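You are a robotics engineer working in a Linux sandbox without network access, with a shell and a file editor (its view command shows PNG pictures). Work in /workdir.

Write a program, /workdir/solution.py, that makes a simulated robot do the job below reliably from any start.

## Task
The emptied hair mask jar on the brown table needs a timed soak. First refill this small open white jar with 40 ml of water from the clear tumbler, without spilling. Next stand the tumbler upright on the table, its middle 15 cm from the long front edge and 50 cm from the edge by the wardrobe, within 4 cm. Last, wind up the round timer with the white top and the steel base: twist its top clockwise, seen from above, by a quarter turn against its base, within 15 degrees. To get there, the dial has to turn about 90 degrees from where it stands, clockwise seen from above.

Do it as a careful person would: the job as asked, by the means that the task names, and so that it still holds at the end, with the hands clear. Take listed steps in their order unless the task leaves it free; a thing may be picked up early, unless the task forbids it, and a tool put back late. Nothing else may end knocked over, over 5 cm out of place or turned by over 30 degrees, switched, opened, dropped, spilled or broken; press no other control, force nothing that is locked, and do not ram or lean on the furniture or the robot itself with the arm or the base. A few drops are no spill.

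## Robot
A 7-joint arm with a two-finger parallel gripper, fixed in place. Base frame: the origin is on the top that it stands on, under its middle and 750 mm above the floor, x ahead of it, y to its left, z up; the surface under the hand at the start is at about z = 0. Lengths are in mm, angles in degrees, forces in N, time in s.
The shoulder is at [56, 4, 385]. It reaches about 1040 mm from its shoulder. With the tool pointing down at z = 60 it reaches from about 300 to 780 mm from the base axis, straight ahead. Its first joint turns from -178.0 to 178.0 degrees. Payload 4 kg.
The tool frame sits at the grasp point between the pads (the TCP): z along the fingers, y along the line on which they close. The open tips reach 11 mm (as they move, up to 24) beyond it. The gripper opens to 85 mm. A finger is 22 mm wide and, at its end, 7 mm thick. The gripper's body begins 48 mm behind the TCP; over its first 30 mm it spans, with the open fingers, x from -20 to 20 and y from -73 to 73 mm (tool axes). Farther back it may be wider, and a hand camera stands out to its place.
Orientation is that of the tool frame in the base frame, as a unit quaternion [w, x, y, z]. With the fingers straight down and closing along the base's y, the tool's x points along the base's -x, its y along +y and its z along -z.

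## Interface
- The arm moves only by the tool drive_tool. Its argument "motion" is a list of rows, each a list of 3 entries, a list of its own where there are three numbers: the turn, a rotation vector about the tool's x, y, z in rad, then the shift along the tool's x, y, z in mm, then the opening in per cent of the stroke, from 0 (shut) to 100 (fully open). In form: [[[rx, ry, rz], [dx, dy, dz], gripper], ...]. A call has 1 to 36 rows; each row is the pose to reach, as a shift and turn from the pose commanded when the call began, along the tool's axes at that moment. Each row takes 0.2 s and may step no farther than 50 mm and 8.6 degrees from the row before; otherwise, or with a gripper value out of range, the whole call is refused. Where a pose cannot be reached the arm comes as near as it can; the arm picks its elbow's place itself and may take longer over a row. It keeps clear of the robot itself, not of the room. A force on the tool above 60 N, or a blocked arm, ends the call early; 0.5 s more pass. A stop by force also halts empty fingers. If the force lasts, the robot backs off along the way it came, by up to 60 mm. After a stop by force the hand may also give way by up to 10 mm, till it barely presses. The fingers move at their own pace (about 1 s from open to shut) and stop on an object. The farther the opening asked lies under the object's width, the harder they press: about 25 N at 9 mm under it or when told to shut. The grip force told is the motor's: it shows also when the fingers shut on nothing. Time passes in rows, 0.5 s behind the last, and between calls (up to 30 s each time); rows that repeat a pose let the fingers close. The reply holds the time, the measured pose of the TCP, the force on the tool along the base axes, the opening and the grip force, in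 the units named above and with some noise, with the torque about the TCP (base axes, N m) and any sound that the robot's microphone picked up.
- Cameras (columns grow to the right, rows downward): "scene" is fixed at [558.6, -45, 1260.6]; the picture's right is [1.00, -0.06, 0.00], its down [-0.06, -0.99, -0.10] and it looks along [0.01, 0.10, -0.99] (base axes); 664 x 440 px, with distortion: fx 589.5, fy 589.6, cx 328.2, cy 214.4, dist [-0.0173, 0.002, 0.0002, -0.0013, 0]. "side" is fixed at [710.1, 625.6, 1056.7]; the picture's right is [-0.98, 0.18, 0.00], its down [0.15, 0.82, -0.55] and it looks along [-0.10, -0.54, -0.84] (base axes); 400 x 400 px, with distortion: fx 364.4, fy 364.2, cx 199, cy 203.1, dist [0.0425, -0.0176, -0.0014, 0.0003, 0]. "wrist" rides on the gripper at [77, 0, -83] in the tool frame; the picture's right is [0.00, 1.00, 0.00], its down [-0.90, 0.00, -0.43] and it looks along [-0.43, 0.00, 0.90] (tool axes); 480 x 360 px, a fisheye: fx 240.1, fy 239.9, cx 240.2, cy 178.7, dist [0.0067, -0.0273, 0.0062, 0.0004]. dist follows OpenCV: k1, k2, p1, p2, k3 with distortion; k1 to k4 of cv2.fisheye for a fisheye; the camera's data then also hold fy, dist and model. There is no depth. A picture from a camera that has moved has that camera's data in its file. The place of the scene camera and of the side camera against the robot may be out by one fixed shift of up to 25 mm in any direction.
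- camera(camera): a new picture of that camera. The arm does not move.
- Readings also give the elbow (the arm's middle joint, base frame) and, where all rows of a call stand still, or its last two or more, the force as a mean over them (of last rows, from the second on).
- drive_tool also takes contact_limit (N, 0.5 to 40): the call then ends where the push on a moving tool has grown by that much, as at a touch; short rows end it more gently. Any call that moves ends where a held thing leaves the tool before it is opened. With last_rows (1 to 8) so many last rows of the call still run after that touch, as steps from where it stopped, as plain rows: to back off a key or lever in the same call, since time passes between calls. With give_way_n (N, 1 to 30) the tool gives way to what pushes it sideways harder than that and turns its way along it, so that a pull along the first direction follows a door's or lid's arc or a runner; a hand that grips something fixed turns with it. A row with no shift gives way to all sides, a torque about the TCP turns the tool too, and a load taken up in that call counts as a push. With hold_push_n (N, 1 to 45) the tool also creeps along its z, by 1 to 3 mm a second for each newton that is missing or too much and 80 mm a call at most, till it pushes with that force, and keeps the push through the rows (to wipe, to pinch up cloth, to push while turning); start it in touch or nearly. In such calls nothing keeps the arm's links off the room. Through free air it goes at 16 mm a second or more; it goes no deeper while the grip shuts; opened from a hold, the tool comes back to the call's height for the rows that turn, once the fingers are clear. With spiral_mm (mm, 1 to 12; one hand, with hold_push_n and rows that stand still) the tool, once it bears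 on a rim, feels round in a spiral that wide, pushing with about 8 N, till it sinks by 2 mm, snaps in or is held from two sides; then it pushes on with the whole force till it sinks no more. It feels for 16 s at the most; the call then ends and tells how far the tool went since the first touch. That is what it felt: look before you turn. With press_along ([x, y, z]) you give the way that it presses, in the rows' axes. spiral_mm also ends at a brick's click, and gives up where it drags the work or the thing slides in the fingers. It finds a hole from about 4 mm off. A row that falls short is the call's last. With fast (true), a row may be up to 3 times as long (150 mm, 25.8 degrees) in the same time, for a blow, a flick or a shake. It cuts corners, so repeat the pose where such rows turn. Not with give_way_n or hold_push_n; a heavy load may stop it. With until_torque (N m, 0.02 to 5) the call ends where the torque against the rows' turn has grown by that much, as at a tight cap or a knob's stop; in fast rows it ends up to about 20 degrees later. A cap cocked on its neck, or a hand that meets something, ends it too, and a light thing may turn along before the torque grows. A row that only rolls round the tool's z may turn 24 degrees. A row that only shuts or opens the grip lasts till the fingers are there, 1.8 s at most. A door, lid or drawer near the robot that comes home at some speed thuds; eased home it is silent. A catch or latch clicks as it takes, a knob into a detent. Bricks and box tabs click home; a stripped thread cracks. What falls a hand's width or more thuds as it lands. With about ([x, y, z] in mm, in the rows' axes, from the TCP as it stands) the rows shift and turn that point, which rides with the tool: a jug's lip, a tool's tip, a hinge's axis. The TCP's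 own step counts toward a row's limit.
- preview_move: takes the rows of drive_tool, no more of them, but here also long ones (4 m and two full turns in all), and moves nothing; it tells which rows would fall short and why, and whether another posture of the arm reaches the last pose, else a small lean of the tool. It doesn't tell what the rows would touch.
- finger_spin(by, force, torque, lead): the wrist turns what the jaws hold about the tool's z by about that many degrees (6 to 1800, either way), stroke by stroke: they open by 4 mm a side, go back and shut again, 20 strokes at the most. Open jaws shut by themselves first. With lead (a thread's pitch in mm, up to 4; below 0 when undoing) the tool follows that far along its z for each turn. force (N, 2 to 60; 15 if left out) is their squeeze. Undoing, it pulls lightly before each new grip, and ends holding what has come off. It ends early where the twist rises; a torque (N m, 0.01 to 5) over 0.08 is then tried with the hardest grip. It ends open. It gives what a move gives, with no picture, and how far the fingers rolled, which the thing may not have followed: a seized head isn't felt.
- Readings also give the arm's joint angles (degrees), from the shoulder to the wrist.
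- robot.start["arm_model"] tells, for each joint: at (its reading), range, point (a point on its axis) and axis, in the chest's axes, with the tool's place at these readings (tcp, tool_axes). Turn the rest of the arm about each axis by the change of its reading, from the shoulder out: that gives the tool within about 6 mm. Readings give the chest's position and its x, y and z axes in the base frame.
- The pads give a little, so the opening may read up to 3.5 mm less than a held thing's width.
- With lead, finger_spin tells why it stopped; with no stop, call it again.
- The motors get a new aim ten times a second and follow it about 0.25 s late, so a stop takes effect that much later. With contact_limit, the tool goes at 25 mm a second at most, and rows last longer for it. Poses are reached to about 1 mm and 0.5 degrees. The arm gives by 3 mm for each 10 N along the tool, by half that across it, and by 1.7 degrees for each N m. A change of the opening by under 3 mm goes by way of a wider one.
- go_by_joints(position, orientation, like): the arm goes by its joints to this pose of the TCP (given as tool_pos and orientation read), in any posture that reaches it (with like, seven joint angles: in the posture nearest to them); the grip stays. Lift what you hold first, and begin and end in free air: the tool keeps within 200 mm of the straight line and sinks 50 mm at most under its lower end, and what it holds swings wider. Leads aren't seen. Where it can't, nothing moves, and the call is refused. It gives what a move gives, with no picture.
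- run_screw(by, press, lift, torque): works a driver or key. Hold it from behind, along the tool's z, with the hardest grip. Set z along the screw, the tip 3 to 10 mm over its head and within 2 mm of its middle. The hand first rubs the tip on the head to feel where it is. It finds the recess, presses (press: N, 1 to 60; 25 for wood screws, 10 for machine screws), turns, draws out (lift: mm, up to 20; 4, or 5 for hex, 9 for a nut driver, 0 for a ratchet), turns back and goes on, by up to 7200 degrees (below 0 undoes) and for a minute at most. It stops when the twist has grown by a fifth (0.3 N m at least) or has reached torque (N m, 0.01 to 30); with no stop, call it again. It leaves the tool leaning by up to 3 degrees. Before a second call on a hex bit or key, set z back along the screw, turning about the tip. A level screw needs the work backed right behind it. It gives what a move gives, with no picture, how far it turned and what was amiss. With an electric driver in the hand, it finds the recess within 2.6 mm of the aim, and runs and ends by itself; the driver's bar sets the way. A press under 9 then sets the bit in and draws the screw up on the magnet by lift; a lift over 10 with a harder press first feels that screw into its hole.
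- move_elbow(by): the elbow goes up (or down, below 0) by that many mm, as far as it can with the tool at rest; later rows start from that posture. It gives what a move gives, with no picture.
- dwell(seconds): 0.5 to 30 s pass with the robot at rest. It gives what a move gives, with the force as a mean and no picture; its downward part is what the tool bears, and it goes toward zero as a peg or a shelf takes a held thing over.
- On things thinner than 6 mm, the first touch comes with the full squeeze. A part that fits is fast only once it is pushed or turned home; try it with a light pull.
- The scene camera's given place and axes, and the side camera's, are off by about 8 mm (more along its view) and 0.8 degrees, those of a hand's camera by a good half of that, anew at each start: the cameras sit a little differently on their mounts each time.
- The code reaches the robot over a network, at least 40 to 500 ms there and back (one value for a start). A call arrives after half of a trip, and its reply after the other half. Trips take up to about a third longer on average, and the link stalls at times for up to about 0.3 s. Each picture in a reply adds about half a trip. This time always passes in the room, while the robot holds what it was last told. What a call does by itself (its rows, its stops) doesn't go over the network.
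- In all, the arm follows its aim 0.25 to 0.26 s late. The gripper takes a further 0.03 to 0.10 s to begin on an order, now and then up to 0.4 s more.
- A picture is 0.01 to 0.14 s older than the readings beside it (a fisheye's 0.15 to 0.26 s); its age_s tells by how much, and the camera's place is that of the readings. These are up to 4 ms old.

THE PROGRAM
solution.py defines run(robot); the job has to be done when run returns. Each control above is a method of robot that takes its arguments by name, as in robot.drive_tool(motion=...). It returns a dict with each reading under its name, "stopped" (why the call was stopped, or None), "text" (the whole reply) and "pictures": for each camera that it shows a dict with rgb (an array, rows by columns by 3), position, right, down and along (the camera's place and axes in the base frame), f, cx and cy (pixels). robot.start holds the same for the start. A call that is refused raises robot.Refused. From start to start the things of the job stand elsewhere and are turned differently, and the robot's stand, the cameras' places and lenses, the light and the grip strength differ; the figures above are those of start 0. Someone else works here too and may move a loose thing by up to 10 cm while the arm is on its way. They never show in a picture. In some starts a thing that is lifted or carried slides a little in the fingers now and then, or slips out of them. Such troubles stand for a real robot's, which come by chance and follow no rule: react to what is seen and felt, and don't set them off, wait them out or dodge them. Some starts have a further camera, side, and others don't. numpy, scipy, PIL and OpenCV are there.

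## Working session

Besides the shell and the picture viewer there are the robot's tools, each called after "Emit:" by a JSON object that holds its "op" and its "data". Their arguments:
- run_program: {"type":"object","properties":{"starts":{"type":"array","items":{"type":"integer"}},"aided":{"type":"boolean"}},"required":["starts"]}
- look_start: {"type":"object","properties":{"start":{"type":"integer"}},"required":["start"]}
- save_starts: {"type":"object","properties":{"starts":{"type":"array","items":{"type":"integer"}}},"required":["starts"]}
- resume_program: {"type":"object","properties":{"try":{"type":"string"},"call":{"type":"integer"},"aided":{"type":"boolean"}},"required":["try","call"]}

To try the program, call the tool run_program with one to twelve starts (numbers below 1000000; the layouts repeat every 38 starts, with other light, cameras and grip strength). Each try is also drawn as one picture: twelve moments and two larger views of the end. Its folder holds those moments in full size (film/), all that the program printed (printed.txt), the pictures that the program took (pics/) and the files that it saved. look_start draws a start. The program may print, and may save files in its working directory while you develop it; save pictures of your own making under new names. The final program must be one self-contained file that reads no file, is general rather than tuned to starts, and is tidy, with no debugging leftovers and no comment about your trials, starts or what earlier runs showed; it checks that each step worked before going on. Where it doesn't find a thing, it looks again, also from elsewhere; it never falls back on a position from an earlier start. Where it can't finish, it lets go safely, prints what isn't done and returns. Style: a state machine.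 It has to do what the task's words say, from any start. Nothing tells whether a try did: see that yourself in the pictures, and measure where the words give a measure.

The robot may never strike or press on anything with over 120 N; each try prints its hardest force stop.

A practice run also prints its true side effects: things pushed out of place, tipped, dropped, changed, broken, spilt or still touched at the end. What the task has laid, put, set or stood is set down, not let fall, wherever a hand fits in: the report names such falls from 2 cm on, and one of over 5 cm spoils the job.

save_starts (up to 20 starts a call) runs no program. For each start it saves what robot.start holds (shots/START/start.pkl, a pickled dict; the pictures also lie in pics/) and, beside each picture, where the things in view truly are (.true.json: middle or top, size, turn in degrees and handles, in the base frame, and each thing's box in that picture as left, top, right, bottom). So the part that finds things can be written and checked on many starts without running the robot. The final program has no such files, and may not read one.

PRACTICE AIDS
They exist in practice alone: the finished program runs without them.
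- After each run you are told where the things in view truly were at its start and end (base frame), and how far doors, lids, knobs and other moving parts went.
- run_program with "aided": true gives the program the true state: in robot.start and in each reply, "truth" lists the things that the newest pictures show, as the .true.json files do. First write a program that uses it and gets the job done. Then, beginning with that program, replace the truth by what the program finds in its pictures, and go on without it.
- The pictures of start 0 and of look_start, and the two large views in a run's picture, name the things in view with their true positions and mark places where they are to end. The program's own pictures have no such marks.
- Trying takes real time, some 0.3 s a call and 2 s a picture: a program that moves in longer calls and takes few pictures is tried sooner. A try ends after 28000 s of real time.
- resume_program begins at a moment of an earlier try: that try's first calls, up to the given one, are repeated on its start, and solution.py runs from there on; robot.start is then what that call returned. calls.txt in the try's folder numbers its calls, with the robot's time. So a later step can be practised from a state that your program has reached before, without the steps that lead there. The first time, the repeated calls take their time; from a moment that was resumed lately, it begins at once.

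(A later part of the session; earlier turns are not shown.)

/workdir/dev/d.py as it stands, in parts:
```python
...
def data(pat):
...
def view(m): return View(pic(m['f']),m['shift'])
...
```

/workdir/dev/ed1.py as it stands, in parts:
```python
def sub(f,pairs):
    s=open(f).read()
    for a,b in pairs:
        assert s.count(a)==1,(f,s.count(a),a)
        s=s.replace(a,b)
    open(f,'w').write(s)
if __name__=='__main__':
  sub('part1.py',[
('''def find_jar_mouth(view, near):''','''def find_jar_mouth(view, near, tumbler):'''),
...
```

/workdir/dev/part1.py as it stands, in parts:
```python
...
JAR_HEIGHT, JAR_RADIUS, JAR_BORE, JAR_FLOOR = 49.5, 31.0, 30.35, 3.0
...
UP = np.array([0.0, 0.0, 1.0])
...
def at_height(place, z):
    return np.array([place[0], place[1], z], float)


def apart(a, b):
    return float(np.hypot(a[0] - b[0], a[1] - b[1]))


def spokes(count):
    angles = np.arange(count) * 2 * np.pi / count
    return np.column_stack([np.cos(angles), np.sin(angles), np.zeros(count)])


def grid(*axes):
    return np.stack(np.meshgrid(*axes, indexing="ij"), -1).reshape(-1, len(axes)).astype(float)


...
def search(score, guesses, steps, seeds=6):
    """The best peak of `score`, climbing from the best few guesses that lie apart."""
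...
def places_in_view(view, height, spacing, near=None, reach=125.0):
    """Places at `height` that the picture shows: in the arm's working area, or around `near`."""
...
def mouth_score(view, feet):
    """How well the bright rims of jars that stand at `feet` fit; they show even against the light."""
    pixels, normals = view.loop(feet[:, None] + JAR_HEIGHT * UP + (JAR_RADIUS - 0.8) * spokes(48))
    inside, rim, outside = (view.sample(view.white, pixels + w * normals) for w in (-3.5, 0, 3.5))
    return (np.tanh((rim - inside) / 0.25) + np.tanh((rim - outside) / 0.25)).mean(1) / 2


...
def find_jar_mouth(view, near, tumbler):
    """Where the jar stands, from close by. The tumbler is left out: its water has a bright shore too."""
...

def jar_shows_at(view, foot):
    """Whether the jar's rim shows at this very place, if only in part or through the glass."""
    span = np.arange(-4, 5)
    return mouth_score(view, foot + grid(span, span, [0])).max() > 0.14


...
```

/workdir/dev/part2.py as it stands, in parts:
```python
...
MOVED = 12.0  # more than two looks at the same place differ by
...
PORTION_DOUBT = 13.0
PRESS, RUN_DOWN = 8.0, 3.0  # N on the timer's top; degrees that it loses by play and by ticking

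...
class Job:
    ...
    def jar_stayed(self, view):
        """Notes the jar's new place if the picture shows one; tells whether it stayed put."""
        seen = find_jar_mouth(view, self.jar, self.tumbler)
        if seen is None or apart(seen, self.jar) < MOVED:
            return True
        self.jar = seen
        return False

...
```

```bash
cd /workdir/dev; sed -n 420,580p part2.py; cat sm.py; cat devwrap.py
```

```text
        view = self.look()
        upright = view.tool_axes.T @ turn("z", heading)
        seen = Hold(PLANNED_HOLD.rim, upright).seen_in(view) if self.arm.grips(68, 82) else None
        if seen is None or not seen.close_to(PLANNED_HOLD):
            self.let_go()
            raise Setback("the hand didn't close squarely around the tumbler")
        self.hold = self.hold_at_grasp = Hold(seen.rim, upright, seen.outline)
        if not self.jar_stayed(view):
            self.let_go()
            return self.find_things
        if REFILL in self.to_do and self.portions == 0:
            self.all_water = self.in_tumbler = self.hold.water_in(view)
            if self.all_water < DOSE:
                raise Setback("the tumbler doesn't show enough water")
        self.arm.move(self.arm.place + ROOM * UP, speed=30)
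        if self.arm.weigh(1.0) < 1.5:
            raise Setback("the tumbler didn't come up with the hand")
        return self.carry_to_jar if REFILL in self.to_do else self.place_tumbler

    def carry_to_jar(self):
        """Takes the upright tumbler to the side of the jar that is best to pour from."""
        heading = best_heading(self.side, self.pouring_cost)[1]
        self.carry(self.beside_jar(heading), heading)
        return self.gauge_jar if self.jar_stayed(self.check_hold()) else self.carry_to_jar

    def gauge_jar(self):
        """Tips the tumbler short of pouring and looks over its lip at the jar and the water in it."""
        tilt = min(GAUGING_TILT, tilt_that_keeps(self.all_water, 2 * DRY_HEAD))
        self.arm.move(*gauging_pose(self.hold, self.jar, self.arm.heading, tilt), speed=50, spin=25)
        view = self.check_hold()
        seen = find_jar_mouth(view, self.jar, self.tumbler)
        if seen is None:
            raise Setback("the jar isn't where it was")
        moved, self.jar = apart(seen, self.jar), seen
        if moved > MOVED:
            self.right_tumbler()
            return self.carry_to_jar
        self.in_jar = water_in_jar(view, self.jar)
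        if self.in_jar > DOSE - min(2 + self.portions / 2, 5):
            self.to_do.remove(REFILL)
            self.right_tumbler()
            return self.place_tumbler
        if self.hold is self.hold_at_portion and self.all_water - self.in_tumbler - self.in_jar > 24:
            raise Setback("the jar shows far less than was to be poured")
        if not self.hold.close_to(self.hold_at_grasp):
            raise Setback("the tumbler has slid too far in the fingers")
        return self.pour

    def pour(self):
        """Pours one portion and tips back briskly, since a trickle would run down the glass.

        The first portion with a hold stays short of the dose. The next goes on from the same
        tilt, so errors in the hold and in the tumbler's content drop out.
        """
        hold, heading = self.hold, self.arm.heading
        first = tilt_that_keeps(self.all_water - self.in_jar, DRY_HEAD)
        self.arm.move(*pouring_pose(hold, self.jar, heading, first), speed=40, spin=15)
        view = self.check_hold()
        if not self.jar_stayed(view) or self.hold is not hold:
            return self.gauge_jar
        if not jar_shows_at(view, self.jar):
            raise Setback("the jar doesn't show under the lip")
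        portion = DOSE - self.in_jar
        if hold is not self.hold_at_portion:
            self.in_tumbler = self.all_water - self.in_jar
            portion -= min(portion / 2, PORTION_DOUBT)
        self.in_tumbler -= portion
        self.hold_at_portion = hold
        self.portions += 1
        last = tilt_that_keeps(self.in_tumbler, POUR_HEAD)
        down, up = (int(np.ceil((last - first) / (0.2 * speed))) for speed in (POUR_SPEED, RETURN_SPEED))
        tilts = [*np.linspace(first, last, down + 1)[1:], *[last] * POUR_ROWS,
                 *np.linspace(last, first, up + 1)[1:]]
        self.arm.follow([pouring_pose(hold, self.jar, heading, tilt) for tilt in tilts])
        self.arm.weigh(1.0)  # the last drops fall into the jar
        return self.gauge_jar

    def place_tumbler(self):
        """Stands the tumbler at its goal and looks whether it is there."""
        spot = self.free_spot(self.goal, reach=24, gap=12)
        self.carry(spot, best_heading(self.side, lambda h: self.standing_cost(spot, h))[1])
        self.check_hold()
        if not self.set_down():
            raise Setback("the tumbler didn't touch the table")
        self.let_go()
        self.things_stayed()
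        if apart(self.tumbler, self.goal) > 30:
            raise Setback("the tumbler stands off its place")
        self.to_do.remove(STAND)
        return self.find_things

    def sight_timer(self):
        """Looks at the timer closely, from its side and from above."""
        self.go_high(*pose_beside_dial(self.dial))
        self.timer_views = self.look_at_timer([pose_beside_dial(self.dial), pose_over_dial(self.dial, 55)])
        return self.wind_timer

    def wind_timer(self):
        """Twists the timer's top while pressing it down, so that friction holds its base."""
        self.arm.move(*pose_over_dial(self.dial, 48), speed=60)
        self.arm.move(*pose_over_dial(self.dial, 22), contact_limit=5)
        self.arm.set_grip(SHUT)
        if not self.arm.grips(55, 66):
            raise Setback("the hand didn't close around the timer's top")
        heading, down = self.arm.heading, -self.arm.axes[2]
        shares = np.clip(np.arange(-7, 23) / 20, 0, 1)
        twist = np.radians(WIND + RUN_DOWN - self.wound) * down
        self.arm.drive([(share * twist, np.zeros(3)) for share in shares],
                       hold_push_n=PRESS, press_along=down.tolist())
        self.twisted = heading - self.arm.heading
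        self.wound += self.twisted
        self.arm.set_grip(OPEN)
        self.arm.move(at_height(self.arm.place, self.dial[2] + 55), speed=60)
        return self.check_timer

    def check_timer(self):
        """Reads how far the scale on the top went against the pointer on the base."""
        dial_before, (side_before, top_before) = self.dial, self.timer_views
        top, side = self.look_at_timer([(self.arm.place, self.arm.axes), pose_beside_dial(self.dial)])
        scale_turn = find_scale_turn(top_before, dial_before, top, self.dial, self.twisted)
        if scale_turn is not None:
            self.wound += scale_turn - self.twisted
        pointers = find_pointer(side_before, dial_before), find_pointer(side, self.dial)
        if None not in pointers:
            self.wound -= (pointers[0] - pointers[1] + 180) % 360 - 180
        if abs(self.wound - WIND) > 8:
            raise Setback("the timer isn't at a quarter turn")
        self.to_do.remove(WIND_UP)
        return self.find_things

    def recover(self):
        """Empties the hand safely and starts over from what the table shows."""
        if self.hold is not None and self.arm.grips(60, 83):
            self.hold = self.hold.seen_in(self.look()) or self.hold
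            self.right_tumbler(may_stop=True)
            self.carry(self.free_spot(self.tumbler, reach=160, gap=30), self.arm.heading)
            self.set_down()
        self.release()
        return self.measure_table if self.goal is None else self.find_things

    def release(self):
        if self.hold is not None:
            self.let_go()
        elif self.arm.grip == SHUT:
            self.arm.set_grip(OPEN)
        self.arm.rise_to(200)

    def give_up(self):
        """Lets go of whatever is held, as gently as it still can."""
        for way_out in (self.recover, self.release):
            try:
                way_out()
                return
            except (Setback, self.robot.Refused) as trouble:
                print(f"give_up: {trouble}")


def run(robot):
    Job(robot).run()
import sys,re,glob,numpy as np
for d in sorted(glob.glob(f'/workdir/runs/{sys.argv[1]}_start*'),key=lambda d:int(d.split('start')[-1])):
    t=open(d+'/printed.txt').read(); L=t.split('\n')
    W=[np.mean(eval(x)) for x in re.findall(r'WEIGHT (.*)',t)]
    print(d.split('/')[-1],'V0',[x[:4] for x in re.findall(r'WATER (\S+)',t)],'jar',' '.join(re.findall(r'JAR (\S+)',t)),[x[:4] for x in re.findall(r'PUDDLE jar (\S+)',t)],*(['W',round(W[0],2),round((W[0]-W[-1])/.00981,1)] if W else []),'wound',*re.findall(r'wound by (\S+)',t),'('+' '.join(re.findall(r'TIMER (\S+)',t))+')','t',re.findall(r' t=(\d+)',t)[-1:],re.findall(r'side (\S+)\n',t))
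    for l in L:
        if re.match(r'MISS|[a-z_]+: |Not done|Traceback',l) or ('!!' in l and 'set_down' not in l and 'wind_timer/drive' not in l): print('     ',l[:230])


# ---- development wrapper
import time as _time, sys as _sys, pickle as _pk
np.set_printoptions(precision=1,suppress=True,linewidth=200)
_T={}; _D=[]; _J=[None]; FALLBACK=False; PUDDLE=False; WEIGH=0
_search=search
def search(*a,**k):
    r=_search(*a,**k); print('   fit',_sys._getframe(1).f_code.co_name,r[0],round(r[1],2)); return r
class _Log:
    def __init__(s,robot): s._r=robot; s.start=robot.start; s.Refused=robot.Refused; s.n=0; s.note(robot.start)
    def note(s,r):
        for x in r.get('truth',[]): _T[x['name']]=x
    def __getattr__(s,name):
        f=getattr(s._r,name)
        def g(**k):
            r=f(**k); s.n+=1; s.note(r)
            fr=_sys._getframe(1); ch=[]
            while fr and fr.f_code.co_name!='run': ch.append(fr.f_code.co_name); fr=fr.f_back
            if name=='camera':
                j=_J[0]; p=dict(r['pictures']['wrist']); del p['rgb']
                _D.append(dict(n=s.n,ch=ch[::-1],pic=p,truth={k:dict(v) for k,v in _T.items() if k in('tumbler','hair mask jar','dial','kitchen timer')},shift=j.camera_shift,hold=j.hold and (j.hold.rim,j.hold.axes),tumbler=j.tumbler,jar=j.jar,dial=j.dial,width=j.arm.reading['gripper_width']))
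                _pk.dump(_D,open('meta.pkl','wb'))
                print(s.n,'PIC',len(_D),ch[-1],*[(x['name'][:4],*map(int,x['centre']),x.get('tilt',x.get('now'))) for x in r.get('truth',[]) if x['name'] in('tumbler','hair mask jar','dial')])
            elif 'picture' not in ch:
                ex=[l[:90] for l in r['text'].split('\n') if l.split(':')[0] not in('clock','tool_pos','orientation','ft_force','mean force','ft_torque','gripper_width','finger_force','joint angles','elbow','chest position','chest axes',"joints allow a turn about the tool's z of")]
                print(s.n,'/'.join(ch[::-1][:3]),f"t={r.get('clock')}",r.get('tool_pos'),'F',r.get('mean force',r.get('ft_force')),'w',r.get('gripper_width'),r.get('finger_force'),'q',[round(q) for q in r.get('joint angles',[])],*(['!!']+ex if ex else []))
            return r
        return g
def _guard(fn,name,dz,tol):
    f=globals()[fn]
    def g(*a):
        r=f(*a)
        if name not in _T: return r
        if r is None and _sys._getframe(1).f_code.co_name =='jar_stayed': return r
        t=np.array(_T[name]['centre']); t[2]=0 if dz is None else t[2]+dz
        if r is None or np.linalg.norm(r-t)>tol:
            print('MISS',fn,r,t)
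            if FALLBACK: return t
        return r
    globals()[fn]=g
_guard('find_tumbler','tumbler',None,12); _guard('find_jar','hair mask jar',None,12); _guard('find_jar_mouth','hair mask jar',None,9); _guard('find_dial','dial',-12,25)
_wi=Hold.water_in
def water_in(self,view):
    v=_wi(self,view); print('WATER',v)
    if FALLBACK and _T and _J[0].portions==0 and (v is None or abs(v-87)>12): print('MISS water'); return 87.
    return v
Hold.water_in=water_in
def _weigh(j):
    if WEIGH: print('WEIGHT',[round(j.arm.weigh(30),3) for _ in range(WEIGH)])
_gj=Job.gauge_jar
def gauge_jar(self):
    if self.portions==0: _weigh(self)
    n=_gj(self)
    if REFILL not in self.to_do: _weigh(self)
    return n
Job.gauge_jar=gauge_jar
_pt=Job.place_tumbler
def place_tumbler(self):
    h=self.arm.heading; n=_pt(self)
    if not PUDDLE: return n
    self.arm.move(at_height(self.jar-95*ahead(h),125),pointing(h,65)); puddle(self); return n
def puddle(self):
    v=self.look(); s=find_jar_mouth(v,self.jar,self.tumbler)
    if s is not None: print('PUDDLE jar',water_in_jar(v,s))
Job.place_tumbler=place_tumbler
def _say(fn,tag):
    f=globals()[fn]
    def g(*a):
        r=f(*a)
        if _sys._getframe(1).f_code.co_name!='puddle': print(tag,r if r is None else round(r,1))
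        return r
    globals()[fn]=g
_say('water_in_jar','JAR'); _say('find_pointer','TIMER'); _say('find_scale_turn','TIMER')
_ro=Job.route
def route(self,*a):
    r=_ro(self,*a)
    if len(r)>1: print('route:',[l[0] for l in r])
    return r
Job.route=route
_si=Hold.seen_in
def seen_in(self,v):
    r=_si(self,v)
    if r is not None and r is not self and self.outline is not None: print('JAR slid(%.0f,%.1f)'%(np.linalg.norm(r.rim-self.rim),Rotation.from_matrix(self.axes.T@r.axes).as_euler('xyz',degrees=True)[1]))
    return r
Hold.seen_in=seen_in
def small():
    p=Job.pour
    def pour(self):
        global DOSE
        DOSE=min(40.,self.in_jar+7)
        try: return p(self)
        finally: DOSE=40.
    Job.pour=pour
def nudge(state,attr,*off):
    f=getattr(Job,state); done=[]
    def g(self):
        if not done: done.append(1); setattr(self,attr,getattr(self,attr)+(np.array(off) if len(off)>1 else off[0]))
        return f(self)
    g.__name__=state; g.__code__=g.__code__.replace(co_name=state); setattr(Job,state,g)
def loosen(state,nth,opening):
    f=getattr(Job,state); n=[]
    def g(self):
        n.append(1)
        if len(n)==nth:
            z=[[0,0,0],[0,0,0]]; self.robot.drive_tool(motion=[z+[opening]]); self.arm.reading=self.robot.drive_tool(motion=[z+[0]]*2)
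        return f(self)
    g.__name__=state; g.__code__=g.__code__.replace(co_name=state); setattr(Job,state,g)
def run(robot):
    _J[0]=j=Job(_Log(robot)); j.run(); print('goal',j.goal,'front',j.front_edge,'side',j.side); print(' '*3000)
```

```bash
cd /workdir/dev; cat c8.py; cat d.py; ls ../runs | sed 's/_start.*//' | uniq -c
```

```text
from d import *
from multiprocessing import Pool
def one(m):
    v=view(m); t=at_height(m['T']['hai'],0); tum=m['tumbler'] if m['state'] in('gauge_jar','pour') else at_height(m['T']['tum'],0)
    g=places_in_view(v,JAR_HEIGHT,1.5,t)-JAR_HEIGHT*UP; g=g[np.linalg.norm(g-tum,axis=1)>55]; d=np.linalg.norm(g-t,axis=1)
    s=lambda f:mouth_score(v,f)
    a=search(s,g[d<10],(1,1,0),1); b=search(s,g[d>20],(1,1,0),3); sp=np.arange(-4,5); G=grid(sp,sp,[0])
    return a[1],b[1] if b[0] is not None and apart(b[0],t)>14 else 0,apart(a[0],t) if a[0] is not None else 0,s(m['jar']+G).max(),max(s(t+o*v.tool_axes[:,1]+G).max() for o in(-70,-30,30,70)),apart(b[0],tum) if b[0] is not None else 0
if __name__=='__main__':
  A=[m for m in data(sys.argv[1]) if m['jar'] is not None and apart(m['jar'],m['T']['hai'])<12]
  for st in('reach_for_tumbler','grasp_tumbler','carry_to_jar','gauge_jar','pour','place_tumbler'):
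    M=[m for m in A if m['state']==st and (st!='place_tumbler' or 'things_stayed' in m['ch'])]; R=np.array(Pool().map(one,M)); w=R[:,1].argmax()
    print(st,len(M),'true',np.percentile(R[:,0],[0,5,25,50]),'false',np.sort(R[:,1])[-4:],M[w]['run'],M[w]['i'],R[w,5].round(),'err',R[R[:,0]>.42,2].max().round(1),*((R[:,3].min().round(2),R[:,4].max().round(2)) if st=='pour' else ()))
import sys; sys.path.insert(0,'/workdir/dev')
import json,glob,pickle,cv2,numpy as np
from part1 import *
import part1
np.set_printoptions(precision=2,suppress=True,linewidth=200)
def pic(f):
    if not f.startswith('/'): f='/workdir/runs/'+f
    f=f.replace('.png','')
    d=json.load(open(f+'.json')); d=d.get('camera',d) if isinstance(d.get('camera'),dict) else d
    d['rgb']=cv2.imread(f+'.png')[:,:,::-1].copy(); return d
def pics(run): return [f for f in sorted(glob.glob(f'/workdir/runs/{run}/pics/*_wrist.png'))]
def draw(v,sets,box=(0,0,480,360),sc=2):
    x0,y0,x1,y1=box
    im=cv2.resize(v.picture['rgb'][y0:y1,x0:x1,::-1].copy(),None,fx=sc,fy=sc,interpolation=cv2.INTER_CUBIC)
    for P,col in sets:
        for u,w in v.pixels(np.asarray(P,float)).reshape(-1,2): cv2.circle(im,(int(round((u-x0+.5)*sc-.5)),int(round((w-y0+.5)*sc-.5))),1,col,-1)
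    return im
def save(ims,cols,f='/workdir/pics/m.png'):
    ims=list(ims)
    while len(ims)%cols: ims.append(ims[0]*0)
    cv2.imwrite(f,np.vstack([np.hstack(ims[k:k+cols]) for k in range(0,len(ims),cols)]))
def data(pat):
    for d in sorted(glob.glob(f'/workdir/runs/{pat}'),key=lambda d:(d.split('/')[-1][:3],int(d.split('start')[-1]))):
        try: M=pickle.load(open(d+'/meta.pkl','rb'))
        except FileNotFoundError: continue
        P=pics(d.split('/')[-1])[1:]; sh=M[-1]['shift']
        for i,(m,f) in enumerate(zip(M,P)):
            m['run']=d.split('/')[-1]; m['f']=f; m['i']=i+1; m['shift']=sh; m['state']='puddle' if 'puddle' in m['ch'] else m['ch'][0]
            T=m['truth']; m['T']={k[:3]:np.array(v['centre']) for k,v in T.items()}
            yield m
def view(m): return View(pic(m['f']),m['shift'])
def crop(v,P,sets=(),r=60,sc=3,text=''):
    u,w=v.pixels(np.asarray(P,float)).astype(int); w=np.clip(w,r,360-r); u=np.clip(u,r,480-r)
    im=draw(v,sets,(u-r,w-r,u+r,w+r),sc); cv2.putText(im,text,(3,14),0,.5,(0,255,255),1); return im
      1 002
      1 004
      1 005
      4 006
     12 007
     12 008
     12 009
     10 010
      8 011
      5 012
```

```bash
cd /workdir/dev; cat > c9.py <<'E'
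from d import *
from multiprocessing import Pool
def one(m):
    v=view(m); t=at_height(m['T']['hai'],0); tum=m['tumbler'] if m['state'] in('gauge_jar','pour') else at_height(m['T']['tum'],0)
    g=places_in_view(v,JAR_HEIGHT,1.5,t)-JAR_HEIGHT*UP; g=g[np.linalg.norm(g-tum,axis=1)>55]; d=np.linalg.norm(g-t,axis=1)
    s=lambda f:mouth_score(v,f)
    a=search(s,g[d<10],(1,1,0),1); b=search(s,g[d>20],(1,1,0),3); sp=np.arange(-4,5); G=grid(sp,sp,[0])
    return a[1],b[1] if b[0] is not None and apart(b[0],t)>14 else 0,s(m['jar']+G).max(),max(s(t+o*w+G).max() for o in(20,30,45,70) for w in spokes(8))
if __name__=='__main__':
  A=[m for p in sys.argv[1:] for m in data(p) if m['jar'] is not None and apart(m['jar'],m['T']['hai'])<12]
  for st in('reach_for_tumbler','grasp_tumbler','carry_to_jar','gauge_jar','pour','place_tumbler'):
    M=[m for m in A if m['state']==st and (st!='place_tumbler' or 'things_stayed' in m['ch'])]; R=np.array(Pool().map(one,M))
    print(st,len(M),'true',np.percentile(R[:,0],[0,5,25,50]),'false',np.sort(R[:,1])[-4:],'shows',np.percentile(R[:,2],[0,5,25,50]),'showsfalse',np.percentile(R[:,3],[50,95,100]))
E
time python c9.py '009*' '01*'
```

```text
reach_for_tumbler 96 true [-1.    0.31  0.47  0.56] false [0.43 0.45 0.47 0.48] shows [0.25 0.34 0.47 0.57] showsfalse [0.14 0.25 0.4 ]
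grasp_tumbler 45 true [-1.    0.4   0.56  0.64] false [0.34 0.35 0.38 0.4 ] shows [0.38 0.47 0.56 0.63] showsfalse [0.12 0.17 0.23]
carry_to_jar 38 true [0.4  0.42 0.51 0.55] false [0.38 0.39 0.41 0.43] shows [0.22 0.38 0.48 0.54] showsfalse [0.16 0.23 0.27]
gauge_jar 124 true [0.53 0.61 0.72 0.78] false [0.37 0.37 0.37 0.37] shows [0.37 0.6  0.7  0.76] showsfalse [0.09 0.14 0.18]
pour 87 true [0.26 0.34 0.48 0.57] false [0.21 0.22 0.24 0.27] shows [0.21 0.32 0.43 0.52] showsfalse [0.11 0.16 0.18]
place_tumbler 33 true [-1.   -1.    0.47  0.66] false [0.41 0.41 0.41 0.41] shows [0.47 0.51 0.66 0.72] showsfalse [0.13 0.17 0.41]
real	0m58.037s
user	1m38.853s
sys	0m10.056s
```

```bash
cd /workdir/dev; python - <<'E'
from ed1 import sub
sub('part1.py',[('''def jar_shows_at(view, foot):
    """Whether the jar's rim shows at this very place, if only in part or through the glass."""
    span = np.arange(-4, 5)
    return mouth_score(view, foot + grid(span, span, [0])).max() > 0.14
''','''def jar_fit_at(view, foot):
    """How well the jar's rim shows at this very place, if only in part or through the glass."""
    span = np.arange(-4, 5)
    return float(mouth_score(view, foot + grid(span, span, [0])).max())
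''')])
sub('part2.py',[('''        """Notes the jar's new place if the picture shows one; tells whether it stayed put."""
        seen = find_jar_mouth(view, self.jar, self.tumbler)
        if seen is None or apart(seen, self.jar) < MOVED:
            return True
''','''        """Notes the jar's new place if the picture clearly shows one; tells whether it stayed put."""
        seen = find_jar_mouth(view, self.jar, self.tumbler)
        if (seen is None or apart(seen, self.jar) < MOVED
                or jar_fit_at(view, seen) < jar_fit_at(view, self.jar) + 0.2):
            return True
'''),("        if not jar_shows_at(view, self.jar):","        if jar_fit_at(view, self.jar) < 0.14:"),
("PRESS, RUN_DOWN = 8.0, 3.0","PRESS, RUN_DOWN = 8.0, 4.0")])
E
cat part1.py part2.py > ../solution.py; cd ..; python -c "
import ast,re,collections
s=open('solution.py').read(); t=ast.parse(s)
names=collections.Counter(re.findall(r'[A-Za-z_][A-Za-z_0-9]*',s))
defs=set()
for n in ast.walk(t):
    if isinstance(n,(ast.FunctionDef,ast.ClassDef)): defs.add(n.name)
    if isinstance(n,ast.Name) and isinstance(n.ctx,ast.Store): defs.add(n.id)
    if isinstance(n,ast.Attribute) and isinstance(n.ctx,ast.Store): defs.add(n.attr)
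print('once:',[d for d in defs if names[d]<2]); print('maxlen',max(map(len,s.split('\n')))); print('truth' in s, 'open(' in s)
import solution"
```

```text
once: []
maxlen 111
False False
```

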